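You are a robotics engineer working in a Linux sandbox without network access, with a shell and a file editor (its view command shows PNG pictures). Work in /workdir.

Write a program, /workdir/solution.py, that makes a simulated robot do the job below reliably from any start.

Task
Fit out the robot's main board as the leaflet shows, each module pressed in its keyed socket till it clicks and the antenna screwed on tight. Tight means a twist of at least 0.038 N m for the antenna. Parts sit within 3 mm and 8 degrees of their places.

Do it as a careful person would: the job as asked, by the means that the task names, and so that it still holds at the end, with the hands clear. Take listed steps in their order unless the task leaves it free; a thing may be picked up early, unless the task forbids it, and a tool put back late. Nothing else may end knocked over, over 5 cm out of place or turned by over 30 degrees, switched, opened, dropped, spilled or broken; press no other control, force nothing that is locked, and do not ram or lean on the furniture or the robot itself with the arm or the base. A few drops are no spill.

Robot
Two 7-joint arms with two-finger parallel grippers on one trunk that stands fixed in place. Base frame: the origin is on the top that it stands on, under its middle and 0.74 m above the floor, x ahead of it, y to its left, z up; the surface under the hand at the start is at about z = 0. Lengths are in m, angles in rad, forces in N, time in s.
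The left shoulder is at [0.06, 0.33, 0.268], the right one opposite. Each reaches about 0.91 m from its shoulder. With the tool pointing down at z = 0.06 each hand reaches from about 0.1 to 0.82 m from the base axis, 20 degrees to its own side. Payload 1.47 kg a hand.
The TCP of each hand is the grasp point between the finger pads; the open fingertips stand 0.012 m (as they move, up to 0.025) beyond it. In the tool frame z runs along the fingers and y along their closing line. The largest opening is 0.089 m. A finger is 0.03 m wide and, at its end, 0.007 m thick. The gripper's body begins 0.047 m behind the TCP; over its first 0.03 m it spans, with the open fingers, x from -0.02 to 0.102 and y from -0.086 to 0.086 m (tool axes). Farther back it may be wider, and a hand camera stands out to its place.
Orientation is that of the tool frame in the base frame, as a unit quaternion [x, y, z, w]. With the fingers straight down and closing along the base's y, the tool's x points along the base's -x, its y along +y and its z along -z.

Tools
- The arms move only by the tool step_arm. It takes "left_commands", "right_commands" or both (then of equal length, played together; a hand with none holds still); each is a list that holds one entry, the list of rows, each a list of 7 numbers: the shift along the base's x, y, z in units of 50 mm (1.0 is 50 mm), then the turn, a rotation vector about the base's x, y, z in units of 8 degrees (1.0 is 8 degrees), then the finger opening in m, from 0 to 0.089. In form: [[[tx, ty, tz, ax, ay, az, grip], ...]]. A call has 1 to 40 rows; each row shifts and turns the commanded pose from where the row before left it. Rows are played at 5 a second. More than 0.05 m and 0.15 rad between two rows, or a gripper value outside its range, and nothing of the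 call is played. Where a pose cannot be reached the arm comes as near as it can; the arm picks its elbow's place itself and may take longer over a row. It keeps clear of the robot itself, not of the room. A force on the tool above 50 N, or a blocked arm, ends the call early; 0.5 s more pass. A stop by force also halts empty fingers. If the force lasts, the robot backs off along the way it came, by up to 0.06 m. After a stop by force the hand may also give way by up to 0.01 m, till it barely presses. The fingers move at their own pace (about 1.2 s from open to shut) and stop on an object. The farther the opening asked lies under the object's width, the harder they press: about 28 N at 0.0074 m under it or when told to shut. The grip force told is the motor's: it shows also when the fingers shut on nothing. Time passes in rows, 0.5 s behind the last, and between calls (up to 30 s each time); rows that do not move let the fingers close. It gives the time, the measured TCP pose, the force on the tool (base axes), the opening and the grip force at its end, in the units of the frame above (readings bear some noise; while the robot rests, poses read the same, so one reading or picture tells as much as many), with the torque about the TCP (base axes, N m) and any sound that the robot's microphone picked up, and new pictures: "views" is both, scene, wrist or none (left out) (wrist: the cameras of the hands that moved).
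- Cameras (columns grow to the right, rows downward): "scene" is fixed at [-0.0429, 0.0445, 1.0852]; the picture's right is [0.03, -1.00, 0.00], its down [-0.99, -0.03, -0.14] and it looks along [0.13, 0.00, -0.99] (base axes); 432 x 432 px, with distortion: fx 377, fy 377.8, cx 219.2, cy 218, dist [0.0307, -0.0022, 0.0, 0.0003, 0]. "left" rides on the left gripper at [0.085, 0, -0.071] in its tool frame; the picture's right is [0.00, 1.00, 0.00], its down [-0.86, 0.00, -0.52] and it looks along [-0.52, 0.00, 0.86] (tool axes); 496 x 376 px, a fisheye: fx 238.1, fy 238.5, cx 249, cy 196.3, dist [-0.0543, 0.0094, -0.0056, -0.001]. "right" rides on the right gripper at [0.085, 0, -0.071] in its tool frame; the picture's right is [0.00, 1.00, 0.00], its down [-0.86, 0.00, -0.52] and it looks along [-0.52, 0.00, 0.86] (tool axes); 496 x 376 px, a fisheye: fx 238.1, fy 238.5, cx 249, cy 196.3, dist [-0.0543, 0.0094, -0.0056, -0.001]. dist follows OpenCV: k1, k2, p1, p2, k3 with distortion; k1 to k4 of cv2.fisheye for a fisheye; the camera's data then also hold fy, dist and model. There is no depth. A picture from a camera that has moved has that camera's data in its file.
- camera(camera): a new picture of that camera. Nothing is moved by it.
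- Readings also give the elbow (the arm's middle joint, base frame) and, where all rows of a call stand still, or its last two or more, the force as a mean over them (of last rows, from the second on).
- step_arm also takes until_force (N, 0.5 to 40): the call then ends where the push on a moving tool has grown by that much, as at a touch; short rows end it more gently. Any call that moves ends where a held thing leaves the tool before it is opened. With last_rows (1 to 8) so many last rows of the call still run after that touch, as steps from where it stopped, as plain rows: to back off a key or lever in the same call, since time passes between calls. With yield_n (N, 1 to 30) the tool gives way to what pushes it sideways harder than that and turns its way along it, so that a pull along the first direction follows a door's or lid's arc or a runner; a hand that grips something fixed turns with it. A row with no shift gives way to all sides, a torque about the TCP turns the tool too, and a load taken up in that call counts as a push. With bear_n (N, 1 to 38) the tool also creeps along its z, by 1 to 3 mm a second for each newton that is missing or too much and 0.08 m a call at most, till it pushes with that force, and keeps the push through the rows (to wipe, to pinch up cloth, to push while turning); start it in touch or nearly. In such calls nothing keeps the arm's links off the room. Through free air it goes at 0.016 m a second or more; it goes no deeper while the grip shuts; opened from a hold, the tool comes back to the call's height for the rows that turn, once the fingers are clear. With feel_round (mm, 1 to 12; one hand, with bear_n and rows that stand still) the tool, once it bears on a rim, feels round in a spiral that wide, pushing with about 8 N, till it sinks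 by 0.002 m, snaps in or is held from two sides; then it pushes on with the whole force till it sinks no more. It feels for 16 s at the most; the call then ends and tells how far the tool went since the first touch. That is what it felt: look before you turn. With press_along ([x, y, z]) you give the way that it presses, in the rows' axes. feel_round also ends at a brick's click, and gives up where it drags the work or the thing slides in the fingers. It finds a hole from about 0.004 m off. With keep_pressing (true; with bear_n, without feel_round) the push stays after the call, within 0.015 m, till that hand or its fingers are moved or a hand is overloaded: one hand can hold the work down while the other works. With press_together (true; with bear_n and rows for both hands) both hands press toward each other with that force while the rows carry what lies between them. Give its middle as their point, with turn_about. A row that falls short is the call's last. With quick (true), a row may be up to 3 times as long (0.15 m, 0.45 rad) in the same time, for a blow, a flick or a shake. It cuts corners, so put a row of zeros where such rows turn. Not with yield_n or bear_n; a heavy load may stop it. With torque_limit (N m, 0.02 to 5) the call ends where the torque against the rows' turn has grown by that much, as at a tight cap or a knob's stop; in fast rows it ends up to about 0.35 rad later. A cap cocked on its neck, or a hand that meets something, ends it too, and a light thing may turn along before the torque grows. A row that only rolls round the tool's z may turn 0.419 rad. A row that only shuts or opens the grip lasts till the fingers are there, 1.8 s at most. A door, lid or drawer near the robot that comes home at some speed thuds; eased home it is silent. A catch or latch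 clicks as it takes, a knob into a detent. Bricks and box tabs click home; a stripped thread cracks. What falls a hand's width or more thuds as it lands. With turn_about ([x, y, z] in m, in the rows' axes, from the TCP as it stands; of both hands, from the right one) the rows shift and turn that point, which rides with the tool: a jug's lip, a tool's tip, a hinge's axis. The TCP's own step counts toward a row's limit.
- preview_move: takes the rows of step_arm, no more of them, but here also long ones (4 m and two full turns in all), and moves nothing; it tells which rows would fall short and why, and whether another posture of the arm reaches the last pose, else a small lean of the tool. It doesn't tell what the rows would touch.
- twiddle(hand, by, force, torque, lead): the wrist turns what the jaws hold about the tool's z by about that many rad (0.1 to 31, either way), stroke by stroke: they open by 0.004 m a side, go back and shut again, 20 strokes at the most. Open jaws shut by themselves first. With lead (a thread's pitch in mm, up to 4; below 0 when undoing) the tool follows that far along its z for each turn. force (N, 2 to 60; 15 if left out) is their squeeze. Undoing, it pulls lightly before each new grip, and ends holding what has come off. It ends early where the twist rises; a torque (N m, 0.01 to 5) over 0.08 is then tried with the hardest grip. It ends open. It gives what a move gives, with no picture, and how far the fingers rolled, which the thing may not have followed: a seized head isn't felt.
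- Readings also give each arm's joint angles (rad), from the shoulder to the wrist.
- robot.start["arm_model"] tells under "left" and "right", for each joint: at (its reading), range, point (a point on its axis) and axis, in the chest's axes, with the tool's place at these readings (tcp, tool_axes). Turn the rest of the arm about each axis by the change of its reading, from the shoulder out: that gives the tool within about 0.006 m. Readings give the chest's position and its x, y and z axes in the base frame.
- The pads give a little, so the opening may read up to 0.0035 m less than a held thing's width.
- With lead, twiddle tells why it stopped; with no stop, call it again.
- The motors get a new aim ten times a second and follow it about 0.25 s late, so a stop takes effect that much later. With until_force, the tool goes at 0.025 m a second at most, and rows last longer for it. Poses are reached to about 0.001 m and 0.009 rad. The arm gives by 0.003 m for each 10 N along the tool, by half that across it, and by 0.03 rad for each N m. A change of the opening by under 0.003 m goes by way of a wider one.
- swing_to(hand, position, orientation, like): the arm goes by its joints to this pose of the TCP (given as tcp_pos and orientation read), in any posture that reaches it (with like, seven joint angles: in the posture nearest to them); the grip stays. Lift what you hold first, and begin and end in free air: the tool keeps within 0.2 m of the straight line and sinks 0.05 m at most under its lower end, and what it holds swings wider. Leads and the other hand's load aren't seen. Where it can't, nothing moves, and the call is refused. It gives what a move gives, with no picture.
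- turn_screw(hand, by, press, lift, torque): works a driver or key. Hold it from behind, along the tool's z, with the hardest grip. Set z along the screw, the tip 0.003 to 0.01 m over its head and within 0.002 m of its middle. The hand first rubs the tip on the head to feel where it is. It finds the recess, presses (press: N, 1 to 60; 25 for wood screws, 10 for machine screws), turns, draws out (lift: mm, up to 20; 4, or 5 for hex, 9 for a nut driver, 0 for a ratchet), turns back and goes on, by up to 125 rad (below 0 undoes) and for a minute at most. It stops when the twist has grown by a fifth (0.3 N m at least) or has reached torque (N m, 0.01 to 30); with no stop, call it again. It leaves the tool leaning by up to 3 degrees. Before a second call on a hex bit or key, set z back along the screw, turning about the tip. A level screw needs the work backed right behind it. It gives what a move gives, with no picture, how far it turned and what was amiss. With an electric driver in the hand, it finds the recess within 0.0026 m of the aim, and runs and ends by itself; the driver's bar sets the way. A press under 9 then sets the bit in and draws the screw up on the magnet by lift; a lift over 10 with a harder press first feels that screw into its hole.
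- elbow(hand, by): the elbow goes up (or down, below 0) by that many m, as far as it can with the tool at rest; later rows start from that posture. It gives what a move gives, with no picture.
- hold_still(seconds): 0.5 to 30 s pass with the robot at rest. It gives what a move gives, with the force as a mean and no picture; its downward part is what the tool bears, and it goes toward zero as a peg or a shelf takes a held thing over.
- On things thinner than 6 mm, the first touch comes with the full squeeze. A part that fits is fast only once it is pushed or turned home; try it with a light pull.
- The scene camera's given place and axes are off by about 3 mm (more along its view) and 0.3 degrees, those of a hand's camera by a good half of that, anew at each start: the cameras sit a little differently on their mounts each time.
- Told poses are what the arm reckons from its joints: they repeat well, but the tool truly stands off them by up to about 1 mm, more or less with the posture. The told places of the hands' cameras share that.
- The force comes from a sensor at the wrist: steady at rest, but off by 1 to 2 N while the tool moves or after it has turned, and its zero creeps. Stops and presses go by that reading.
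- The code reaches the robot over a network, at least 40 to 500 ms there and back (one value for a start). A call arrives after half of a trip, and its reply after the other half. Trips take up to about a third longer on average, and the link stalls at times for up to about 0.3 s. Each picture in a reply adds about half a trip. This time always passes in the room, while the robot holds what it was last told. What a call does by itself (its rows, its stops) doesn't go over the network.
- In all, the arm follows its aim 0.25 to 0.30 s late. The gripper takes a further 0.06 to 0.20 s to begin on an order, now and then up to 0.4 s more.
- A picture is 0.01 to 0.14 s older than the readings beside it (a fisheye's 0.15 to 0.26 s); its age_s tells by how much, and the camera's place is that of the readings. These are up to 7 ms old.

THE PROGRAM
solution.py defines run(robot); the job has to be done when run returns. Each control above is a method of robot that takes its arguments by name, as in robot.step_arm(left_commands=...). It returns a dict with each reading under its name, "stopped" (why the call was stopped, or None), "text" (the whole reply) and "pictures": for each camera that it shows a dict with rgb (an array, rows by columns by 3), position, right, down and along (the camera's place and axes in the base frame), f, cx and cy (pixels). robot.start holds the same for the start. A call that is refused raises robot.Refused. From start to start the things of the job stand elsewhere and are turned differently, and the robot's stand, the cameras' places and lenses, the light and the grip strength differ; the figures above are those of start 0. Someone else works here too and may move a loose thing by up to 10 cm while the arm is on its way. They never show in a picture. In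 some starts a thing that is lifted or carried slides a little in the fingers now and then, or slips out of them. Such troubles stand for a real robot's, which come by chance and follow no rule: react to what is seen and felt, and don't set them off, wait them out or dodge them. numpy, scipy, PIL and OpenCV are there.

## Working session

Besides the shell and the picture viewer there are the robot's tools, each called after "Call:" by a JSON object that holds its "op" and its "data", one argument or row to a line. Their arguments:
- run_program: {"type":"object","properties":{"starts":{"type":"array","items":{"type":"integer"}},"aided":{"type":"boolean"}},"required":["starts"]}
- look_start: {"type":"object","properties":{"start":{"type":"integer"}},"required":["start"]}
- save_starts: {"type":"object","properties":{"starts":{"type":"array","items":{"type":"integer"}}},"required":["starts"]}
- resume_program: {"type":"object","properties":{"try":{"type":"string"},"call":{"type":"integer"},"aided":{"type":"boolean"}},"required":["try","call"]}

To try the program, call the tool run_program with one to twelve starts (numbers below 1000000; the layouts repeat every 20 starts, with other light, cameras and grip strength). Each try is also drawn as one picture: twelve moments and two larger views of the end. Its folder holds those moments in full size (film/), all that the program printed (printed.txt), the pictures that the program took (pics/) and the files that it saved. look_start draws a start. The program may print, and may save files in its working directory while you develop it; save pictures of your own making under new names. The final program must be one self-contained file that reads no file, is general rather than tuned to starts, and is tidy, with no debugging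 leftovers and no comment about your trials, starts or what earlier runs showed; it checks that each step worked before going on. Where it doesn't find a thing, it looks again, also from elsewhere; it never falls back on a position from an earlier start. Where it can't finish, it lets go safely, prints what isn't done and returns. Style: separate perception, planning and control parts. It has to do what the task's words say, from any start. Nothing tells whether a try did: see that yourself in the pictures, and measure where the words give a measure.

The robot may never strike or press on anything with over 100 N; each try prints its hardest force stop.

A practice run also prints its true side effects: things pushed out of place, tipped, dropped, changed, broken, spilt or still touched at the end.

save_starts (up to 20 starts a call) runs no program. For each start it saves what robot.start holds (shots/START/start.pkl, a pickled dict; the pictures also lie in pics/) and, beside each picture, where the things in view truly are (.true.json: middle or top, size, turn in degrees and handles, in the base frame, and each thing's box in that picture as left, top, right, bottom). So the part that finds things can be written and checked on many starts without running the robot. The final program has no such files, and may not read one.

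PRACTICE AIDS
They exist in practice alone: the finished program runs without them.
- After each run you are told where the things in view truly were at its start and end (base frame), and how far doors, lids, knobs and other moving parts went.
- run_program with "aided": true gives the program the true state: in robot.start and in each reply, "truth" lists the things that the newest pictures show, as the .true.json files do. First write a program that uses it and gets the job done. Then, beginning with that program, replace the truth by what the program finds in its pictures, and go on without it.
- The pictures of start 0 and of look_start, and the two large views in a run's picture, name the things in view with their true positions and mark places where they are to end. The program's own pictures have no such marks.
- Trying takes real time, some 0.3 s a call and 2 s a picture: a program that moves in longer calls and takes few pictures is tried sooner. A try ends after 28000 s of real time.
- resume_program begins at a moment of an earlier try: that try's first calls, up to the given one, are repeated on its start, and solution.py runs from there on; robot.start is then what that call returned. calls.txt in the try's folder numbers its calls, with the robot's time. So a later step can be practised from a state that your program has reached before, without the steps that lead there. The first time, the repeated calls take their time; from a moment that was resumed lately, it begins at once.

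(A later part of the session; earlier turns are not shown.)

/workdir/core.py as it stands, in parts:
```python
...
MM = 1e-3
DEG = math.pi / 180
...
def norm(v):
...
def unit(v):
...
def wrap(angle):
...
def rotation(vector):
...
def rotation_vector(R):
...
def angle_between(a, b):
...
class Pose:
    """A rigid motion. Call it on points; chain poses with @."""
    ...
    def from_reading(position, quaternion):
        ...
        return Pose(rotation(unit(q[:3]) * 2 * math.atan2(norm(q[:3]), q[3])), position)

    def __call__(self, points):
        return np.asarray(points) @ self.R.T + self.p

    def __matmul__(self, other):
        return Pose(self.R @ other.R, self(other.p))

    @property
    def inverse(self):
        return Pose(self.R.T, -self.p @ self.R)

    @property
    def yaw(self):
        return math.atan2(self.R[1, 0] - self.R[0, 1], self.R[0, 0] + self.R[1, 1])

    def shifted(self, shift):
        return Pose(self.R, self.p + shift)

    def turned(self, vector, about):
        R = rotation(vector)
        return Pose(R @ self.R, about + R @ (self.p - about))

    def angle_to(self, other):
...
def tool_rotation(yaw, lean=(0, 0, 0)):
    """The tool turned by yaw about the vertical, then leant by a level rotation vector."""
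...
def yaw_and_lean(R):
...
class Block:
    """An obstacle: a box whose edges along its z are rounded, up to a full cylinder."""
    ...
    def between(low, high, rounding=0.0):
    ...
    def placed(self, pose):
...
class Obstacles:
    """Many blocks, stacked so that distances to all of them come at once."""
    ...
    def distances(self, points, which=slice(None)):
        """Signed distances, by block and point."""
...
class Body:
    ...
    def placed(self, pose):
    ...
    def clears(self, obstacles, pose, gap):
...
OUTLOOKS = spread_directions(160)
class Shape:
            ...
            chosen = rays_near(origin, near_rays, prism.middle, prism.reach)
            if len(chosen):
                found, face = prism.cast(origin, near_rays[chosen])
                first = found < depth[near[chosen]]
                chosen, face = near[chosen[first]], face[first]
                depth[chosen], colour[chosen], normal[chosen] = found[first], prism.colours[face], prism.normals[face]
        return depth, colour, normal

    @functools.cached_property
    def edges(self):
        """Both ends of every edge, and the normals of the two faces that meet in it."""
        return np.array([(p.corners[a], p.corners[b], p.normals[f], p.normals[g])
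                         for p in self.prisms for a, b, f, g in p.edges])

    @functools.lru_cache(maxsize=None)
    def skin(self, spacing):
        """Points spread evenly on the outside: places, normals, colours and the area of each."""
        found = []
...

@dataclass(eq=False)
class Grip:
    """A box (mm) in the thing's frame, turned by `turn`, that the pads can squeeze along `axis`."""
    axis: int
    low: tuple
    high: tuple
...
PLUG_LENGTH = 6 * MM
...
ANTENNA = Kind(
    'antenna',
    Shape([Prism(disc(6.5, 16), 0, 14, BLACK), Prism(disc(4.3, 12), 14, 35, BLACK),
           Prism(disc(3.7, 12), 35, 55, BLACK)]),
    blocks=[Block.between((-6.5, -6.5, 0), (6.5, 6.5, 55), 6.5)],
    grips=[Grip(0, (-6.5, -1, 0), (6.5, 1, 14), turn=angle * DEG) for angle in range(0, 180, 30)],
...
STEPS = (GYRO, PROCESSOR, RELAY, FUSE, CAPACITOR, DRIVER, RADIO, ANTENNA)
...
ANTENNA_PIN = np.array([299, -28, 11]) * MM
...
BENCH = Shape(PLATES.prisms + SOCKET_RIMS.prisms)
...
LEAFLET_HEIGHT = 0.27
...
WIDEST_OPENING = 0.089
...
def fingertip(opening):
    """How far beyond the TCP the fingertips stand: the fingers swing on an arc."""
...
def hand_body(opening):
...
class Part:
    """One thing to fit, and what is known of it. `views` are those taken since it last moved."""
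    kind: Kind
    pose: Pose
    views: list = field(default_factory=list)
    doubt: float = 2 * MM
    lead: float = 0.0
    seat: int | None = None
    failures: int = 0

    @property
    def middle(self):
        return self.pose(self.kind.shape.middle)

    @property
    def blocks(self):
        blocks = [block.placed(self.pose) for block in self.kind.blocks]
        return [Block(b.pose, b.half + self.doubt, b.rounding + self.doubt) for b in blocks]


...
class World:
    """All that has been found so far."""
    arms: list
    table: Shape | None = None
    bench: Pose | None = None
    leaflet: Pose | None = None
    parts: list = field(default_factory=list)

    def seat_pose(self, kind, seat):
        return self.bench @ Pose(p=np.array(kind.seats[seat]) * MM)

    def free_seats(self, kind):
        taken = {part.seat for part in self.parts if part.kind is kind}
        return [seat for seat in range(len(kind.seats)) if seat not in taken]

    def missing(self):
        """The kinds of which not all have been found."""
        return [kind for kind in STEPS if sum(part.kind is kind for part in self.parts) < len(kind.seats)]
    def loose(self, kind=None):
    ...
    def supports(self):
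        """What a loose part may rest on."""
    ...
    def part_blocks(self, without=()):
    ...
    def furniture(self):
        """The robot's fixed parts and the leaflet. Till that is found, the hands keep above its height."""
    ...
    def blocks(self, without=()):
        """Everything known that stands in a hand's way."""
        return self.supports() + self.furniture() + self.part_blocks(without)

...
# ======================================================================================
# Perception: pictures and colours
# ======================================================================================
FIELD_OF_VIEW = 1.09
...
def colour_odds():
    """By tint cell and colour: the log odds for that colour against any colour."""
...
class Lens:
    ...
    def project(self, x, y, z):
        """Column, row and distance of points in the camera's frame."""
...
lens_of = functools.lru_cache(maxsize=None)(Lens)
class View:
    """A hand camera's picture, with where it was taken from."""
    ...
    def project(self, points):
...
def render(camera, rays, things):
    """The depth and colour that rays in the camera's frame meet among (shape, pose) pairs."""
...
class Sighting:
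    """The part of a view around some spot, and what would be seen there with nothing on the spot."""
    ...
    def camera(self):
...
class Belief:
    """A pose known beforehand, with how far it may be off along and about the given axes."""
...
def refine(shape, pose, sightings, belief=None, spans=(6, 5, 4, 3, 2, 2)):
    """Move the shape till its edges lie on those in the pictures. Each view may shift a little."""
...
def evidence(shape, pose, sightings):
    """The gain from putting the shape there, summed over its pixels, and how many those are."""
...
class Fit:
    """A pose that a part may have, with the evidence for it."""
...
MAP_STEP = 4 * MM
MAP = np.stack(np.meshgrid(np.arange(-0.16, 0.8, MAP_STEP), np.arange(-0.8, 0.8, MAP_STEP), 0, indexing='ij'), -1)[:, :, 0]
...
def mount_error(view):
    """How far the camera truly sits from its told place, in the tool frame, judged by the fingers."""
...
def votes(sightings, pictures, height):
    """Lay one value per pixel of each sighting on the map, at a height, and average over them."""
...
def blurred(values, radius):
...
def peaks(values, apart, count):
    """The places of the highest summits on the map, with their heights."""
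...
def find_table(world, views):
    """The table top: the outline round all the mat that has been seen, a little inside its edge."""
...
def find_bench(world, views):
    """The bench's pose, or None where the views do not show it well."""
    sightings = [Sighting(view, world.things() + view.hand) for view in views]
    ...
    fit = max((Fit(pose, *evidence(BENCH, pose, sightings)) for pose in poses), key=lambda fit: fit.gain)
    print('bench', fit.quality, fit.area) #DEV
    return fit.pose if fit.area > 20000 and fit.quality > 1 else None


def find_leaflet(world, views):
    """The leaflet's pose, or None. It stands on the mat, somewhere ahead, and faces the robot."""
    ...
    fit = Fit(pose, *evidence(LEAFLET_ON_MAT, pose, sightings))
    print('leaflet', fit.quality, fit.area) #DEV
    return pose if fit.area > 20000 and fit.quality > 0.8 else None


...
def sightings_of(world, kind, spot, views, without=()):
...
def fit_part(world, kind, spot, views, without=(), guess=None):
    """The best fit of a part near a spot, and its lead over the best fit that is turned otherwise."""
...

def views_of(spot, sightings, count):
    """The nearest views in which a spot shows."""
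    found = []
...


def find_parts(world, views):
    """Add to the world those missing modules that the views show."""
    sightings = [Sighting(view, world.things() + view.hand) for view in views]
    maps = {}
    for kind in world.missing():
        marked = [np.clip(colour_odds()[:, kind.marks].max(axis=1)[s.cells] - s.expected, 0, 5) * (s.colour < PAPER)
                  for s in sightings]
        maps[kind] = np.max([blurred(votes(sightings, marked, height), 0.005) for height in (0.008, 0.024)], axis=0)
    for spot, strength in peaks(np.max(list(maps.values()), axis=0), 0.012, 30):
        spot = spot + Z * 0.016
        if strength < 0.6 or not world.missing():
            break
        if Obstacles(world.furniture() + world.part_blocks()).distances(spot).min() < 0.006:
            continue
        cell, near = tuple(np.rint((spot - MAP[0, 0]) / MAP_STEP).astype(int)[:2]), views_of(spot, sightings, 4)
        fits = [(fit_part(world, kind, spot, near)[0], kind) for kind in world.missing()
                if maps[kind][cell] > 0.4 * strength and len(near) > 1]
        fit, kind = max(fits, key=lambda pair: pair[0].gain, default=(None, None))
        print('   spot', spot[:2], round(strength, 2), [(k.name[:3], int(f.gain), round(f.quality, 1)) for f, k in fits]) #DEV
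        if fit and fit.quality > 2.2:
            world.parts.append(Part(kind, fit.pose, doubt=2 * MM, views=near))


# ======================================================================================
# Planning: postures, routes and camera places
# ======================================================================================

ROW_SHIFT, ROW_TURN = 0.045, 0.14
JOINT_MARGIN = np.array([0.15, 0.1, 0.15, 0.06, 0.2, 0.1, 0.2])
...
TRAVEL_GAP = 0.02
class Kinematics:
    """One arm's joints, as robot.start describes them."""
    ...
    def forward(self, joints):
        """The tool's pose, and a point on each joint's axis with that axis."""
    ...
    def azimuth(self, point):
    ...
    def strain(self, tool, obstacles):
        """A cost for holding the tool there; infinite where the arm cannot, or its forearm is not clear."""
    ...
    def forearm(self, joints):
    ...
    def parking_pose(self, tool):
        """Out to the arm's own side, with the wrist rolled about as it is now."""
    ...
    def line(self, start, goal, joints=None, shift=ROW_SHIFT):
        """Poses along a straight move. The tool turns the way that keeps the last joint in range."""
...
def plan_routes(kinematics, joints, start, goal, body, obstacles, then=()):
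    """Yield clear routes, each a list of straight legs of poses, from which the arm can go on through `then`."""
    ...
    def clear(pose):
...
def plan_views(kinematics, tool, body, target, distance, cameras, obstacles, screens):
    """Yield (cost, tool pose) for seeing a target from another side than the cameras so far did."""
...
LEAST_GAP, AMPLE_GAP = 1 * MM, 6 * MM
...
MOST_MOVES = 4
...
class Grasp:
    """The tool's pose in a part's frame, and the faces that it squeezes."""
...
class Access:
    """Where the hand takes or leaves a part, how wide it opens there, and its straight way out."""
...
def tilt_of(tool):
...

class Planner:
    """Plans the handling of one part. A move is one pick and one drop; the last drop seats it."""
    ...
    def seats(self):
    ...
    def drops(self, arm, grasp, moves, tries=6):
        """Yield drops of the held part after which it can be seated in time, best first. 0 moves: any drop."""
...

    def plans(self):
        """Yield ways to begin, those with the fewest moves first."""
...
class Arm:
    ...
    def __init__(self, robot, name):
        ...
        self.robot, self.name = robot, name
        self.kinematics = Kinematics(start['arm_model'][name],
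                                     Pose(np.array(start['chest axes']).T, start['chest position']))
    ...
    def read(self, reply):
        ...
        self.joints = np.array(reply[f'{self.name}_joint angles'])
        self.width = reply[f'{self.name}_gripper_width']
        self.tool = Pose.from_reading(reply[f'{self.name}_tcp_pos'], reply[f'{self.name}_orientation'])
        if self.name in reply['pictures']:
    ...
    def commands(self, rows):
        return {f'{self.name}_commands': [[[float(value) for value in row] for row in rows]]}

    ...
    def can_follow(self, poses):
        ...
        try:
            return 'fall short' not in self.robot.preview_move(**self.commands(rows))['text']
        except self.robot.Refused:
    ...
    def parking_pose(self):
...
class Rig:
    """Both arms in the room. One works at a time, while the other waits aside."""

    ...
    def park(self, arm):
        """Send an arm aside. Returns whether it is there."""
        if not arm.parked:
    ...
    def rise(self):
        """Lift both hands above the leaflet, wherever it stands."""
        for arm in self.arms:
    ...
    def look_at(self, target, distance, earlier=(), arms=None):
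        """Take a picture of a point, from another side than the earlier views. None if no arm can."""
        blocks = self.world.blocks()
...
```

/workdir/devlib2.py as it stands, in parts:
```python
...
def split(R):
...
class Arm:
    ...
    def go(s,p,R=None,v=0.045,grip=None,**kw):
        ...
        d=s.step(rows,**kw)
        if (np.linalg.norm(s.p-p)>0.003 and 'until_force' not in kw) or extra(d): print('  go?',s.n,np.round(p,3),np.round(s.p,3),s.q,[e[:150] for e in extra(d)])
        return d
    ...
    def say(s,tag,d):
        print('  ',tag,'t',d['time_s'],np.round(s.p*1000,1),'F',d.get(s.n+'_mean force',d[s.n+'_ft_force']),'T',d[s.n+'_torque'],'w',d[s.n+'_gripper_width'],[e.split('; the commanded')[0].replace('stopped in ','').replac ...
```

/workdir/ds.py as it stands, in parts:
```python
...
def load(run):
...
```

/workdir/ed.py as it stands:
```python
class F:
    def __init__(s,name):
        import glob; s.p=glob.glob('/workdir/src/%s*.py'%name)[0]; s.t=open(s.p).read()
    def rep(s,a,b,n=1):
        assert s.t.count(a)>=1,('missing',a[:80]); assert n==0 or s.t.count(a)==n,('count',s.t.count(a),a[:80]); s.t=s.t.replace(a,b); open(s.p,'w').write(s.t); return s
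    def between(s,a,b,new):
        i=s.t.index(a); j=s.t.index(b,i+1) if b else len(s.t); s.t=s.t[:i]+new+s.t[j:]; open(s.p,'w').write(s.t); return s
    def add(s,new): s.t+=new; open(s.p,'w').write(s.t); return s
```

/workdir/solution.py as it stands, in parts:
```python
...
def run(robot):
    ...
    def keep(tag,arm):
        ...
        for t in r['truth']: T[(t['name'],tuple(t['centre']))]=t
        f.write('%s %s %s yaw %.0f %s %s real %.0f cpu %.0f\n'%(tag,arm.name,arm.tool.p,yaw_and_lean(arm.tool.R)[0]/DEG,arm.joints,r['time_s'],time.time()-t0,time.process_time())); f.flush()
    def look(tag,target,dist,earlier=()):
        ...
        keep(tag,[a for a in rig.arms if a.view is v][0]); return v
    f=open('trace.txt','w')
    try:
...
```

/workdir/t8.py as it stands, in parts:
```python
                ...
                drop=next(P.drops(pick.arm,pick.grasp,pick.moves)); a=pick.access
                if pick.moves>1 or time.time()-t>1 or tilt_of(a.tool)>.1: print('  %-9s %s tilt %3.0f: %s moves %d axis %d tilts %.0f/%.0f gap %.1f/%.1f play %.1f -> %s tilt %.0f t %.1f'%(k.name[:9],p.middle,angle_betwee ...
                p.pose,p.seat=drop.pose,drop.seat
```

```bash
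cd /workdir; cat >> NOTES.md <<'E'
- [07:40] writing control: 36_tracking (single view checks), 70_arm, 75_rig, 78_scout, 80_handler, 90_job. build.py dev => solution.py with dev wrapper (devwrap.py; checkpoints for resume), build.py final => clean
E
cat > src/36_tracking.py <<'E'
# ======================================================================================
# Perception: keeping track of things that have been found
# ======================================================================================

def agreement(world, part, view):
    """How well a view bears out a part's pose, or None where it shows too little of that place."""
    gain, area = evidence(part.kind.shape, part.pose, sightings_of(world, part.kind, part.middle, [view], [part]))
    return gain / area if area > 250 else None


def as_seen(shape, pose, sightings, belief=None):
    """The fit of a shape near a pose, placed as the last view has it: each arm is a little off."""
    pose = refine(shape, pose, sightings, belief)
    return Fit(pose.shifted(sightings[-1].shift), *evidence(shape, pose, sightings))


def track_part(world, part, view):
    """A resting part's pose as a new view has it."""
    sightings = sightings_of(world, part.kind, part.middle, part.views[-2:] + [view], [part])
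    return as_seen(part.kind.shape, part.pose, sightings, Belief(part.pose, (2 * MM,) * 3, (DEG,) * 3)).pose


def track_bench(world, views, spot, reach):
    """The bench's pose near a spot, as the last view has it."""
    sightings = [Sighting(view, world.things([BENCH]) + view.hand, spot, reach) for view in views]
    belief = Belief(world.bench, (1.5 * MM, 1.5 * MM, 0.5 * MM), (0.03 * DEG, 0.03 * DEG, 0.15 * DEG))
    return as_seen(BENCH, world.bench, sightings, belief).pose


def track_held(world, part, view, grip):
    """The fit of a part between the fingers: about where it was, unless it has clearly slid on the pads."""
    shape, axes = part.kind.shape, view.tool.R
    sightings = sightings_of(world, part.kind, part.middle, [view], [part])
    twist = (1.5 if grip.round else 0.2) * DEG

    def fitted(pose, shift, turn):
        return as_seen(shape, pose, sightings, Belief(pose, (shift, 0.3 * MM, shift), (twist, turn, twist), axes))

    firm = fitted(part.pose, 0.3 * MM, 0.2 * DEG)
    seeds = [part.pose.turned(axes[:, 1] * angle * DEG, view.tool(fingertip(view.opening) * Z - 0.008 * Z))
             for angle in range(-40, 41, 10)]
    rough = search(shape, round(shape.reach / 6, 4), sightings, seeds, (3 * MM, 0, 3 * MM), (0, 6 * DEG, 0),
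                   keep=2, rounds=6, axes=axes)
    slid = max((fitted(pose, 3 * MM, 6 * DEG) for pose in [firm.pose] + rough), key=lambda fit: fit.gain)
    trace('held', 'firm %.0f slid %.0f area %d' % (firm.gain, slid.gain, firm.area), offset(part.pose, firm.pose, shape, axes), offset(part.pose, slid.pose, shape, axes)) #DEV
    return slid if slid.gain > firm.gain + 0.04 * abs(firm.gain) + 150 else firm
E
cat > src/70_arm.py <<'E'
# ======================================================================================
# Control: one arm
# ======================================================================================

class Setback(Exception):
    """A step did not work as planned; whoever asked for it may try another way."""


@dataclass
class Hold:
    part: Part
    grasp: Grasp


def rows_along(start, poses, opening):
    return [[*((b.p - a.p) / 0.05), *(rotation_vector(b.R @ a.R.T) / (8 * DEG)), opening]
            for a, b in zip([start] + poses, poses)]


class Arm:
    """One arm: its state as last read, and its plain moves."""

    def __init__(self, robot, name):
        start = robot.start
        self.robot, self.name = robot, name
        self.kinematics = Kinematics(start['arm_model'][name],
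                                     Pose(np.array(start['chest axes']).T, start['chest position']))
        self.opening = WIDEST_OPENING
        self.biases, self.mount_errors = [], []
        self.held = self.view = None
        self.read(start)

    def read(self, reply):
        """Take in a reply. The camera's place is steadier than the TCP reading, so it leads."""
        self.reply = reply
        self.joints = np.array(reply[f'{self.name}_joint angles'])
        self.width = reply[f'{self.name}_gripper_width']
        self.tool = Pose.from_reading(reply[f'{self.name}_tcp_pos'], reply[f'{self.name}_orientation'])
        picture = reply.get('pictures', {}).get(self.name)
        if picture:
            if len(self.mount_errors) < 7 and self.width > WIDEST_OPENING - 2 * MM or not self.mount_errors:
                self.mount_errors.append(mount_error(View(picture, self.width)))
            self.view = View(picture, self.width, np.median(self.mount_errors, axis=0))
            self.biases.append(self.view.tool.p - self.tool.p)
            self.tool = self.view.tool
        else:
            self.tool = self.tool.shifted(np.mean(self.biases, axis=0))
        if self.held:
            self.held.part.pose = self.tool @ self.held.grasp.tool.inverse
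        return reply

    @property
    def body(self):
        """The hand with what it holds, in the tool frame."""
        if self.held:
            return hand_body(self.width) + self.held.part.kind.body.placed(self.held.grasp.tool.inverse)
        return hand_body(self.opening)

    @property
    def parked(self):
        return norm(self.tool.p - self.kinematics.parking_place) < 0.01

    @property
    def twist(self):
        """How far the joints have drifted from the plain, elbow-up posture."""
        posture = self.kinematics.posture(self.tool)
        return math.pi if posture is None else np.abs(self.joints - posture).max()

    def commands(self, rows):
        return {f'{self.name}_commands': [[[float(value) for value in row] for row in rows]]}

    def rest(self, count):
        return [[0] * 6 + [self.opening]] * count

    def step(self, rows, look=False, **options):
        reply = self.read(self.robot.step_arm(**self.commands(rows), views='wrist' if look else 'none', **options))
        self.check_hold()
        return reply

    def check_hold(self):
        if self.held and self.width < max(self.held.grasp.grip.width - 6 * MM, 2.5 * MM):
            raise Setback(f'the {self.held.part.kind.name} has slipped out of the fingers')

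    def set_opening(self, opening):
        self.opening = opening
        self.step(self.rest(2))

    def look(self):
        self.step(self.rest(1), look=True)
        return self.view

    def can_follow(self, poses):
        """Ask the robot whether it reaches every pose of a path, clear of its own body."""
        stride = max(2, math.ceil(len(poses) / 39))
        rows = rows_along(self.tool, poses[::-stride][::-1], self.opening)
        try:
            return 'fall short' not in self.robot.preview_move(**self.commands(rows))['text']
        except self.robot.Refused:
            return False

    def follow(self, legs, look=False):
        """Move along straight legs, resting at each corner; with `look`, end with a picture."""
        rows, here = self.rest(not self.held and abs(self.opening - self.width) > 4 * MM), self.tool
        for leg in legs:
            rows += rows_along(here, leg, self.opening) + self.rest(1)
            here = leg[-1]
        rows += self.rest(look or not rows)
        for first in range(0, len(rows), 40):
            reply = self.step(rows[first:first + 40], look and first + 40 >= len(rows))
            if reply['stopped'] or 'out of reach' in reply['text']:
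                raise Setback(f"the {self.name} arm was stopped on its way ({reply['stopped'] or 'out of reach'})")

    def slide(self, shift, look=False):
        """A short straight move at an easy pace."""
        self.follow([self.kinematics.line(self.tool, self.tool.shifted(shift), shift=0.012)], look)

    def creep(self, stages, force, look=False):
        """Go through (pose, step length) stages, but stop at a touch. Returns whether there was one."""
        poses = []
        for goal, shift in stages:
            poses += self.kinematics.line((poses or [self.tool])[-1], goal, shift=shift)
        rows = rows_along(self.tool, poses, self.opening) + self.rest(2 * look)
        return any(self.step(rows[first:first + 40], look and first + 40 >= len(rows), until_force=force)['stopped']
                   for first in range(0, len(rows), 40))

    def press(self, force, **options):
        """Push straight down with the tool at rest."""
        return self.step(self.rest(3), bear_n=force, press_along=[0, 0, -1], **options)

    def swing(self, goal, obstacles):
        """Go by the joints to the plain posture for a pose, if that way is clear. Returns whether it went."""
        posture, body = self.kinematics.posture(goal), self.body
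        if posture is None or not all(
                body.clears(obstacles, self.kinematics.forward(joints)[0], TRAVEL_GAP - 3 * MM)
                and self.kinematics.forearm(joints).clears(obstacles, Pose(), 0.0)
                for joints in np.linspace(self.joints, posture, 25)):
            return False
        try:
            self.read(self.robot.swing_to(hand=self.name, position=(goal.p - np.mean(self.biases, axis=0)).tolist(),
                                          orientation=goal.quaternion.tolist(), like=posture.tolist()))
        except self.robot.Refused:
            return False
        self.check_hold()
        return True
E
cat > src/75_rig.py <<'E'
# ======================================================================================
# Control: moving about
# ======================================================================================

class Rig:
    """Both arms in the room. One works at a time, while the other waits aside."""

    def __init__(self, robot):
        self.arms = [Arm(robot, 'left'), Arm(robot, 'right')]
        self.world = World([arm.kinematics for arm in self.arms])

    def other(self, arm):
        return self.arms[arm is self.arms[0]]

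    def arm_with(self, kinematics):
        return self.arms[self.world.arms.index(kinematics)]

    @property
    def at_hand(self):
        """The arm that is out at work, if there is one."""
        return next((arm for arm in self.arms if not arm.parked), None)

    def obstacles(self, arm):
        """What an arm has to keep clear of, with the other one as it stands."""
        other = self.other(arm)
        held = [arm.held.part] if arm.held else []
        return Obstacles(self.world.blocks(held) + other.kinematics.blocks(other.joints))

    def route(self, arm, goal, then=()):
        """A clear route to the goal from which the arm can also go on through the poses `then`, or None."""
        routes = plan_routes(arm.kinematics, arm.joints, arm.tool, goal, arm.body, self.obstacles(arm), then)
        for legs in itertools.islice(routes, 2):
            poses = [pose for leg in legs for pose in leg] + list(then)
            if not poses or arm.can_follow(poses):
                return legs
        return None

    def untwist(self, arm):
        """The elbow drifts aside over many moves: bring it back up, where there is room for that."""
        for lift in (0.0, 0.07, 0.1):
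            legs = self.route(arm, arm.tool.shifted(lift * Z))
            if legs:
                arm.follow(legs)
            upright = Pose(tool_rotation(yaw_and_lean(arm.tool.R)[0]), arm.tool.p)
            if any(arm.swing(goal, self.obstacles(arm)) for goal in (arm.tool, upright)):
                return
        parking = arm.kinematics.parking_pose(arm.tool)
        if not arm.swing(parking, self.obstacles(arm)):
            arm.read(arm.robot.elbow(hand=arm.name, by=0.3))

    def go(self, arm, goal, look=False, then=()):
        if arm.twist > 0.7 and norm(goal.p - arm.tool.p) > 0.03:
            self.untwist(arm)
        legs = self.route(arm, goal, then)
        if legs is None and arm.twist > 0.2:
            self.untwist(arm)
            legs = self.route(arm, goal, then)
        if legs is not None:
            arm.follow(legs, look)
        trace('go', arm.name, goal.p, 'legs', legs and [len(leg) for leg in legs], 'twist %.2f' % arm.twist) #DEV
        return legs is not None

    def park(self, arm):
        """Send an arm aside. Returns whether it is there."""
        if not arm.parked:
            goal = arm.kinematics.parking_pose(arm.tool)
            if not self.go(arm, goal):
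                arm.swing(goal, self.obstacles(arm))
        if arm.parked and arm.twist > 0.4:
            arm.swing(arm.tool, self.obstacles(arm))
        return arm.parked

    def travel(self, arm, goal, look=False, then=()):
        """Go to a tool pose by a clear route. Returns False if there is none."""
        self.park(self.other(arm))
        return self.go(arm, goal, look, then)

    def approach(self, arm, access):
        """Go to just outside of an access, and take a picture there. Returns False if there is no route."""
        if not arm.held:
            if not hand_body(access.opening).clears(self.obstacles(arm), arm.tool, 4 * MM):
                self.travel(arm, arm.tool.shifted(0.06 * Z))
            arm.opening = access.opening
        return self.travel(arm, access.outside, look=True, then=arm.kinematics.line(access.outside, access.tool))

    def rise(self):
        """Lift both hands above the leaflet, wherever it stands."""
        for arm in self.arms:
            goal = arm.tool.shifted(Z * max(0.0, LEAFLET_HEIGHT + 0.05 - arm.tool.p[2]))
            arm.follow([arm.kinematics.line(arm.tool, goal)], look=True)

    def look_at(self, target, distance, earlier=(), part=None, arms=None):
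        """Take a picture of a point, from another side than the earlier views. None if no arm can."""
        blocks = self.world.blocks([part])
        screens = Obstacles(itertools.compress(blocks, Obstacles(blocks).distances(target)[:, 0] > 0))
        options = []
        for arm in arms or self.arms:
            poses = plan_views(arm.kinematics, arm.tool, arm.body, target, distance,
                               [view.camera.p for view in earlier], self.world.obstacles(arm.kinematics), screens)
            options += [(cost + 1.5 * arm.parked, pose, arm) for cost, pose in itertools.islice(poses, 4)]
        for _, pose, arm in sorted(options, key=lambda option: option[0]):
            if self.travel(arm, pose, look=True):
                return arm.view
        return None
E
cat > src/78_scout.py <<'E'
# ======================================================================================
# Control: looking for things
# ======================================================================================

CLOSE, MIDDLING, WIDE, HIGH = 0.12, 0.18, 0.26, 0.42
GOOD_FIT, SURE_LEAD, POOR_AGREEMENT = 2.4, 350, 1.0


class Scout:
    """Takes the pictures that the world is built from, and keeps it up to date."""

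    def __init__(self, rig):
        self.rig, self.world = rig, rig.world
        self.trails = []

    def views_of_places(self, places, distance, earlier=()):
        views = [self.rig.look_at(np.asarray(place, float), distance, earlier) for place in places]
        return [view for view in views if view]

    def views_around(self, spot, distance, count):
        views = []
        for _ in range(count):
            views += self.views_of_places([spot], distance, views)
        return views

    def find_furniture(self):
        """Find the bench and the leaflet from high up."""
        world, (left, right) = self.world, self.rig.arms
        self.rig.rise()
        views = [left.view, right.view]
        for x in (0.35, 0.5, 0.2):
            views += filter(None, [self.rig.look_at(np.array([x, y, 0]), HIGH, arms=[arm])
                                   for y, arm in ((-0.2, right), (0.0, right), (0.2, left))])
            world.bench = world.bench or find_bench(world, views)
            world.leaflet = world.leaflet or find_leaflet(world, views)
            if world.bench and world.leaflet:
                world.parts.append(Part(ANTENNA, world.bench @ Pose(p=ANTENNA_PIN)))
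                return
        raise GiveUp('the main board and the leaflet were not found')

    def sweep(self, lengths, widths, distance):
        """Pictures along the bench, in its frame, beginning on the side of the arm that is out."""
        places = [self.world.bench(np.array([x, y, 0])) for i, x in enumerate(lengths) for y in widths[::(-1) ** i]]
        hand = (self.rig.at_hand or self.rig.arms[0]).tool.p
        return self.views_of_places(places[::1 if norm(places[0] - hand) < norm(places[-1] - hand) else -1], distance)

    def survey(self):
        """Look over the bench and all round it."""
        views = self.sweep((-0.34, -0.12, 0.12, 0.34), (-0.15, 0.15), WIDE)
        self.world.table = find_table(self.world, views)
        self.take_in(views)
        self.world.bench = track_bench(self.world, views_of(self.world.bench.p, views, 4), self.world.bench.p, 0.12)

    def take_in(self, views):
        """Find missing parts in the views, and look closer at what else stands out in them."""
        leads = find_parts(self.world, views)
        if self.world.missing():
            leads = find_parts(self.world, views)
        for spot in leads[:5]:
            if self.world.missing() and Obstacles(self.world.part_blocks()).distances(spot).min() > 0.006:
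                find_parts(self.world, self.views_around(spot, 0.15, 3))

    def search(self, thorough):
        """Look for missing parts: where they were last, then round the bench, then farther out."""
        while self.trails and self.world.missing():
            self.take_in(self.views_around(self.trails.pop(), MIDDLING + 0.03, 3))
        self.trails = []
        sweeps = [((-0.42, -0.22, 0.0, 0.22, 0.42), (-0.22, 0.0, 0.2), WIDE - 0.03),
                  ((-0.6, -0.45, -0.3, -0.15, 0.0, 0.15, 0.3, 0.45, 0.6), (-0.32, -0.12, 0.1, 0.3), MIDDLING)]
        for sweep in sweeps[:1 + thorough]:
            if self.world.missing():
                views = self.sweep(*sweep)
                self.world.table = find_table(self.world, views)
                self.take_in(views)

    def lose(self, part, last_seen=None):
        self.world.parts.remove(part)
        self.trails.append((part.middle if last_seen is None else last_seen) * (1, 1, 0) + 0.015 * Z)

    def notice(self, view, but=None):
        """Mark the loose parts that a view shows to be gone from their places. Returns whether there are any."""
        for part in self.world.loose():
            if part is not but and part.false_alarms < 2 and norm(part.middle - view.camera.p) < 0.3:
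                score = agreement(self.world, part, view)
                trace('notice', part.kind.name, part.middle, score) if score is not None and score < 2 else None #DEV
                part.suspect |= score is not None and score < POOR_AGREEMENT / 2
        return any(part.suspect for part in self.world.loose() if part is not but)

    def examine(self, part):
        """Look at a part from several sides till its pose is beyond doubt. If it is gone, it is given up as lost."""
        world, views, misses, before = self.world, [], 0, part.middle
        for _ in range(6):
            view = self.rig.look_at(part.middle, CLOSE, views, part)
            if view is None:
                break
            views.append(view)
            if len(views) < 2:
                continue
            fit, part.lead = fit_part(world, part.kind, part.middle, views[-3:], [part], part.pose)
            scores = [agreement(world, Part(part.kind, fit.pose), view, [part]) for view in views[-3:]]
            trace('examine', part.kind.name, 'q %.1f lead %.0f' % (fit.quality, part.lead), scores, compare(part.kind, fit.pose)) #DEV
            if fit.quality < GOOD_FIT or any(score is not None and score < POOR_AGREEMENT for score in scores):
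                misses, views = misses + 1, views[-1:]
                if misses == 2:
                    self.lose(part)
                    return False
                continue
            part.pose, part.views, part.doubt = fit.pose, views[-3:], 0.5 * MM
            if part.lead > SURE_LEAD or part.kind is ANTENNA:
                break
        part.false_alarms += part.suspect and norm(part.middle - before) < 3 * MM
        part.suspect = False
        for view in views[-2:]:
            self.notice(view, part)
        return True

    def sharpen_neighbours(self, part):
        """The close views of a part also tell better where its neighbours are."""
        for other in self.world.loose():
            if other.doubt > MM and not other.suspect and norm(other.middle - part.middle) < 0.09:
                views = views_of(other.middle, part.views, 3, self.world.things([other]))
                if len(views) > 1:
                    fit, _ = fit_part(self.world, other.kind, other.middle, views, [other], other.pose)
                    if fit.quality > GOOD_FIT + 0.5:
                        other.pose, other.doubt = fit.pose, 0.8 * MM
E
cat > src/80_handler.py <<'E'
# ======================================================================================
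# Control: handling the parts
# ======================================================================================

PLACE_SHIFT, PLACE_TURN = 3 * MM, 8 * DEG
FAST, EASY, GENTLE = 5 * MM, 1.5 * MM, 0.6 * MM
TIGHT, TIGHTENING, THREAD_PITCH = 0.038, 0.06, 0.7


def near(kind, pose, other, shift, turn):
    """Whether two poses of a part are as good as the same."""
    return norm(pose(kind.shape.middle) - other(kind.shape.middle)) < shift and (
        angle_between(pose.R[:, 2], other.R[:, 2]) if kind is ANTENNA else pose.angle_to(other)) < turn


class Handler:
    """Picks parts up, puts them down, presses them home and screws the antenna on."""

    def __init__(self, rig, scout):
        self.rig, self.scout, self.world = rig, scout, rig.world

    def sight(self, arm, part):
        """Check in the newest picture that a resting part is still there, and take its pose from it."""
        pose = track_part(self.world, part, arm.view)
        score = agreement(self.world, Part(part.kind, pose), arm.view, [part])
        trace('sight', part.kind.name, score, offset(part.pose, pose, part.kind.shape), compare(part.kind, pose)) #DEV
        if not near(part.kind, pose, part.pose, 3.5 * MM, 5 * DEG) or score is not None and score < POOR_AGREEMENT:
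            part.suspect = True
            raise Setback(f'the {part.kind.name} is not as it was seen before')
        part.pose = pose

    def sight_held(self, arm):
        """Take from the newest picture how the part sits in the fingers. Returns whether it sits as before."""
        part, grasp = arm.held.part, arm.held.grasp
        before, fit = part.pose, track_held(self.world, part, arm.view, grasp.grip)
        part.pose, arm.held.grasp = fit.pose, Grasp(fit.pose.inverse @ arm.tool, grasp.grip)
        trace('sight_held', part.kind.name, 'q %.1f' % fit.quality, compare(part.kind, fit.pose)) #DEV
        return near(part.kind, fit.pose, before, 2 * MM, 3 * DEG)

    def reach_round(self, arm, part, grasp, way_out):
        """From just outside, bring the open fingers round a resting part."""
        self.sight(arm, part)
        if self.scout.notice(arm.view, part):
            raise Setback('something nearby has moved')
        goal = part.pose @ grasp.tool
        try:
            for _ in range(2):
                stages = [(goal.shifted(unit(way_out) * max(0.0, min(left, (arm.tool.p - goal.p) @ unit(way_out)))), pace)
                          for left, pace in ((1.0, FAST), (4 * MM, FAST), (0.0, EASY))]
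                if not arm.creep(stages, 7, look=True) or norm(arm.tool.p - goal.p) < 1.2 * MM:
                    return self.sight(arm, part)
            raise Setback(f'the fingers met something on their way to the {part.kind.name}')
        except Setback:
            arm.slide(way_out)
            raise

    def pick(self, part, pick):
        """Take hold of a part and lift it. Returns False if there is no route to it."""
        arm, grip, way_out = self.rig.arm_with(pick.arm), pick.grasp.grip, pick.access.way_out
        trace('PICK', part.kind.name, arm.name, 'moves', pick.moves, 'axis', grip.axis, 'tilt %.0f' % (tilt_of(pick.access.tool) / DEG), 'opening', pick.access.opening, 'tcp', pick.access.tool.p) #DEV
        if not self.rig.approach(arm, pick.access):
            return False
        self.reach_round(arm, part, pick.grasp, way_out)
        arm.set_opening(0.0)
        part.views = []
        if not -4 * MM < arm.width - grip.width < 2 * MM:
            part.suspect, width = True, arm.width
            arm.set_opening(pick.access.opening)
            arm.slide(way_out)
            raise Setback(f'the fingers shut to {width / MM:.0f} mm on the {part.kind.name}, not as planned')
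        arm.held = Hold(part, squeezed(Grasp(part.pose.inverse @ arm.tool, grip)))
        arm.slide(way_out, look=True)
        self.sight_held(arm)
        return True

    def release(self, arm, access):
        """Open the fingers, draw back and take a picture."""
        arm.held = None
        arm.set_opening(access.opening)
        arm.slide(access.way_out, look=True)

    def bring(self, arm, drop):
        """Carry the held part to just short of a drop. Returns False if there is no route."""
        trace('DROP', arm.held.part.kind.name, 'seat', drop.seat, 'tilt %.0f' % (tilt_of(drop.access.tool) / DEG), 'part tilt %.0f' % (angle_between(drop.pose.R[:, 2], Z) / DEG), drop.pose.p) #DEV
        if not self.rig.approach(arm, drop.access):
            return False
        if not self.sight_held(arm):
            raise Setback(f'the {arm.held.part.kind.name} has slid in the fingers')
        return True

    def lower(self, arm, pose, brisk, beyond, force):
        """Lower the held part toward a pose till it touches. Returns how far above the pose it then is."""
        goal = pose @ arm.held.grasp.tool
        height = arm.tool.p[2] - goal.p[2]
        stages = [(goal.shifted(Z * min(height, above)), pace)
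                  for above, pace in ((1.0, FAST), (brisk + 3 * MM, FAST), (brisk, EASY), (-beyond, GENTLE))]
        arm.creep(stages, force)
        return arm.tool.p[2] - goal.p[2]

    def put_down(self, arm, drop):
        """Set the held part on the mat."""
        part = arm.held.part
        for _ in range(3):
            height = self.lower(arm, drop.pose, 2 * MM, 3 * MM, 2.5)
            trace('put down at height %.1f' % (height / MM), truth_of(arm)) #DEV
            if height < 2 * MM:
                break
        else:
            self.world.hazards.append(Block(drop.pose, (0.03, 0.03, height + 0.01)))
            arm.slide(drop.access.way_out)
            raise Setback(f'something is in the way where the {part.kind.name} was to be put down')
        arm.press(1.5)
        self.release(arm, drop.access)
        part.pose, part.doubt, part.suspect = drop.pose, 2 * MM, True
        trace('after release', compare(part.kind, part.pose), agreement(self.world, part, arm.view)) #DEV

    def push_home(self, arm, seat, spiral):
        """Feel the held part into its socket and press. Returns whether it is home."""
        kind = arm.held.part.kind
        depth = PLUG_LENGTH
        self.lower(arm, seat, depth + 1.5 * MM, MM, 3)
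        heard = arm.reply['text']
        for options in (dict(force=15, feel_round=spiral), dict(force=25), dict(force=36)):
            heard += arm.press(**options)['text']
            height = (seat.inverse @ arm.held.part.pose).p[2]
            trace('pressed', options, 'height %.1f' % (height / MM), 'side', (seat.inverse @ arm.held.part.pose).p[:2] / MM, 'snap' in heard, truth_of(arm)) #DEV
            if 'snap' in heard or height > depth - 2 * MM:
                break
        return 'snap' in heard and height < 2.5 * MM

    def set_on_post(self, arm, seat, spiral):
        """Feel the held antenna onto its post, where it sits above its thread. Returns whether it is on."""
        self.lower(arm, seat, PLUG_LENGTH + 1.5 * MM, 0.0, 2)
        arm.press(5, feel_round=spiral - 1)
        trace('antenna', (seat.inverse @ arm.held.part.pose).p / MM, truth_of(arm)) #DEV
        return (seat.inverse @ arm.held.part.pose).p[2] < 4 * MM

    def seat(self, arm, drop):
        """Put the held part into its seat, and check that it is there."""
        world, part = self.world, arm.held.part
        on_bench = world.bench.inverse @ drop.pose
        insert = self.set_on_post if part.kind is ANTENNA else self.push_home
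        for spiral in (3, 4, 5):
            bench = track_bench(world, [arm.view], drop.pose.p, 0.06)
            trace('bench', offset(world.bench @ on_bench, bench @ on_bench, part.kind.shape)) #DEV
            if insert(arm, bench @ on_bench, spiral):
                break
            arm.slide(drop.access.way_out, look=True)
            if not self.sight_held(arm):
                raise Setback(f'the {part.kind.name} has slid in the fingers')
        else:
            part.failures += 1
            arm.held.doubtful = True
            raise Setback(f'the {part.kind.name} does not go into its socket')
        self.release(arm, drop.access)
        part.pose, part.doubt = drop.pose.shifted(Z * 2 * MM * (part.kind is ANTENNA)), 0.5 * MM
        if not self.sits(part, [arm.view]) and not self.sits(part, self.scout.views_around(part.middle, CLOSE, 2)):
            part.suspect = True
            raise Setback(f'the {part.kind.name} is not in its place')
        part.seat = drop.seat

    def sits(self, part, views):
        """Whether the views show a part where it should be on the board."""
        if not views:
            return False
        bench = track_bench(self.world, views, part.middle, 0.06)
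        place = bench @ self.world.bench.inverse @ part.pose
        sightings = sightings_of(self.world, part.kind, part.middle, views, [part])
        fit = as_seen(part.kind.shape, place, sightings, Belief(place, (2 * MM,) * 3, (3 * DEG,) * 3))
        trace('sits', part.kind.name, 'q %.1f area %d' % (fit.quality, fit.area), offset(place, fit.pose, part.kind.shape), compare(part.kind, fit.pose)) #DEV
        return fit.quality > POOR_AGREEMENT and near(part.kind, fit.pose, place, PLACE_SHIFT, PLACE_TURN)

    def tighten(self, antenna):
        """Screw the antenna down on its post. Returns whether it has come tight."""
        for kinematics, grasp, access in plan_screwing(self.world, antenna):
            arm = self.rig.arm_with(kinematics)
            if self.rig.approach(arm, access):
                break
        else:
            raise Setback('no hand can get at the antenna')
        self.reach_round(arm, antenna, grasp, access.way_out)
        stops = 0
        for _ in range(8):
            reply = arm.read(arm.robot.twiddle(hand=arm.name, by=2 * math.pi, force=15, torque=TIGHTENING,
                                               lead=THREAD_PITCH))
            trace('twiddle', truth_of(arm)) #DEV
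            stops = stops + 1 if 'rose to the torque' in reply['text'] else 0
            if stops == 2:
                break
        arm.set_opening(access.opening)
        arm.slide(access.way_out, look=True)
        return stops == 2
E
cat > src/90_job.py <<'E'
# ======================================================================================
# Control: the job
# ======================================================================================

ROUNDS_PER_PART = 16


class Job:
    """Works through the leaflet. Each round looks at how things stand, and does the next thing."""

    def __init__(self, robot):
        self.rig = Rig(robot)
        self.world = self.rig.world
        self.scout = Scout(self.rig)
        self.handler = Handler(self.rig, self.scout)
        self.surveyed = self.tight = False
        self.searches = 0

    @property
    def step(self):
        """The first kind of part of which not all are in their seats."""
        return next((kind for kind in STEPS if self.world.free_seats(kind)), None)

    @property
    def holder(self):
        return next((arm for arm in self.rig.arms if arm.held), None)

    def planner(self, part):
        return Planner(self.world, part, self.rig.at_hand and self.rig.at_hand.kinematics)

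    def do(self):
        rounds, seated = 0, len(self.world.seated())
        while not self.tight:
            if len(self.world.seated()) > seated:
                rounds, seated = 0, len(self.world.seated())
            if rounds == ROUNDS_PER_PART + 8 * (not seated):
                raise GiveUp('too many tries at the same step')
            rounds += 1
            checkpoint(self) #DEV
            try:
                self.advance()
            except (Setback, self.rig.arms[0].robot.Refused) as setback:
                print(f'Setback: {setback}.')
                trace('SETBACK', setback) #DEV
                self.recover()

    def advance(self):
        world = self.world
        suspects = [part for part in world.loose() if part.suspect]
        if not world.leaflet or not world.bench:
            self.scout.find_furniture()
        elif not self.surveyed:
            self.scout.survey()
            self.surveyed = True
            if world.missing():
                self.scout.search(thorough=False)
            trace('survey', [kind.name for kind in world.missing()], *['\n     %s %s' % (p.kind.name, compare(p.kind, p.pose)) for p in world.parts]) #DEV
        elif self.holder:
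            self.deliver(self.holder)
        elif suspects:
            self.scout.examine(suspects[0])
        elif self.scout.trails:
            self.scout.search(thorough=False)
        elif not self.step:
            self.tight = self.handler.tighten(next(part for part in world.parts if part.kind is ANTENNA))
        elif world.loose(self.step):
            self.fetch(self.step)
        else:
            self.search_again()

    def search_again(self):
        """A part that is due is missing. Search widely; the second time, doubt all that was found before."""
        self.searches += 1
        if self.searches > 3:
            raise GiveUp(f'a {self.step.name} was not found')
        if self.searches > 1:
            self.world.parts = [part for part in self.world.parts if part.seat is not None or part.kind is ANTENNA]
            self.scout.survey()
        self.scout.search(thorough=True)

    def fetch(self, kind):
        """Pick up a part of that kind, or else move a neighbour out of its way."""
        hand = (self.rig.at_hand or self.rig.arms[0]).tool.p
        parts = sorted(self.world.loose(kind), key=lambda part: (
            part.failures, not part.views or part.doubt > MM, part.pose.R[2, 2] < 0.9, norm(part.middle - hand)))
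        part = parts[0]
        if not self.know(part):
            return
        if not self.pick(part, range(1, MOST_MOVES + 1)):
            part.failures += 1
            if all(other.failures for other in parts):
                self.make_room(part)

    def know(self, part):
        """See to it that a part's pose is known well. Returns False if something else needs looking at first."""
        if (part.doubt > 0.5 * MM or not part.views) and not self.scout.examine(part):
            return False
        self.scout.sharpen_neighbours(part)
        return not any(other.suspect for other in self.world.loose())

    def pick(self, part, move_counts):
        picks = itertools.islice(self.planner(part).plans(move_counts), 8)
        return any(self.handler.pick(part, pick) for pick in picks)

    def make_room(self, part):
        neighbours = [other for other in self.world.loose()
                      if other is not part and norm(other.middle - part.middle) < 0.12]
        for other in sorted(neighbours, key=lambda other: norm(other.middle - part.middle)):
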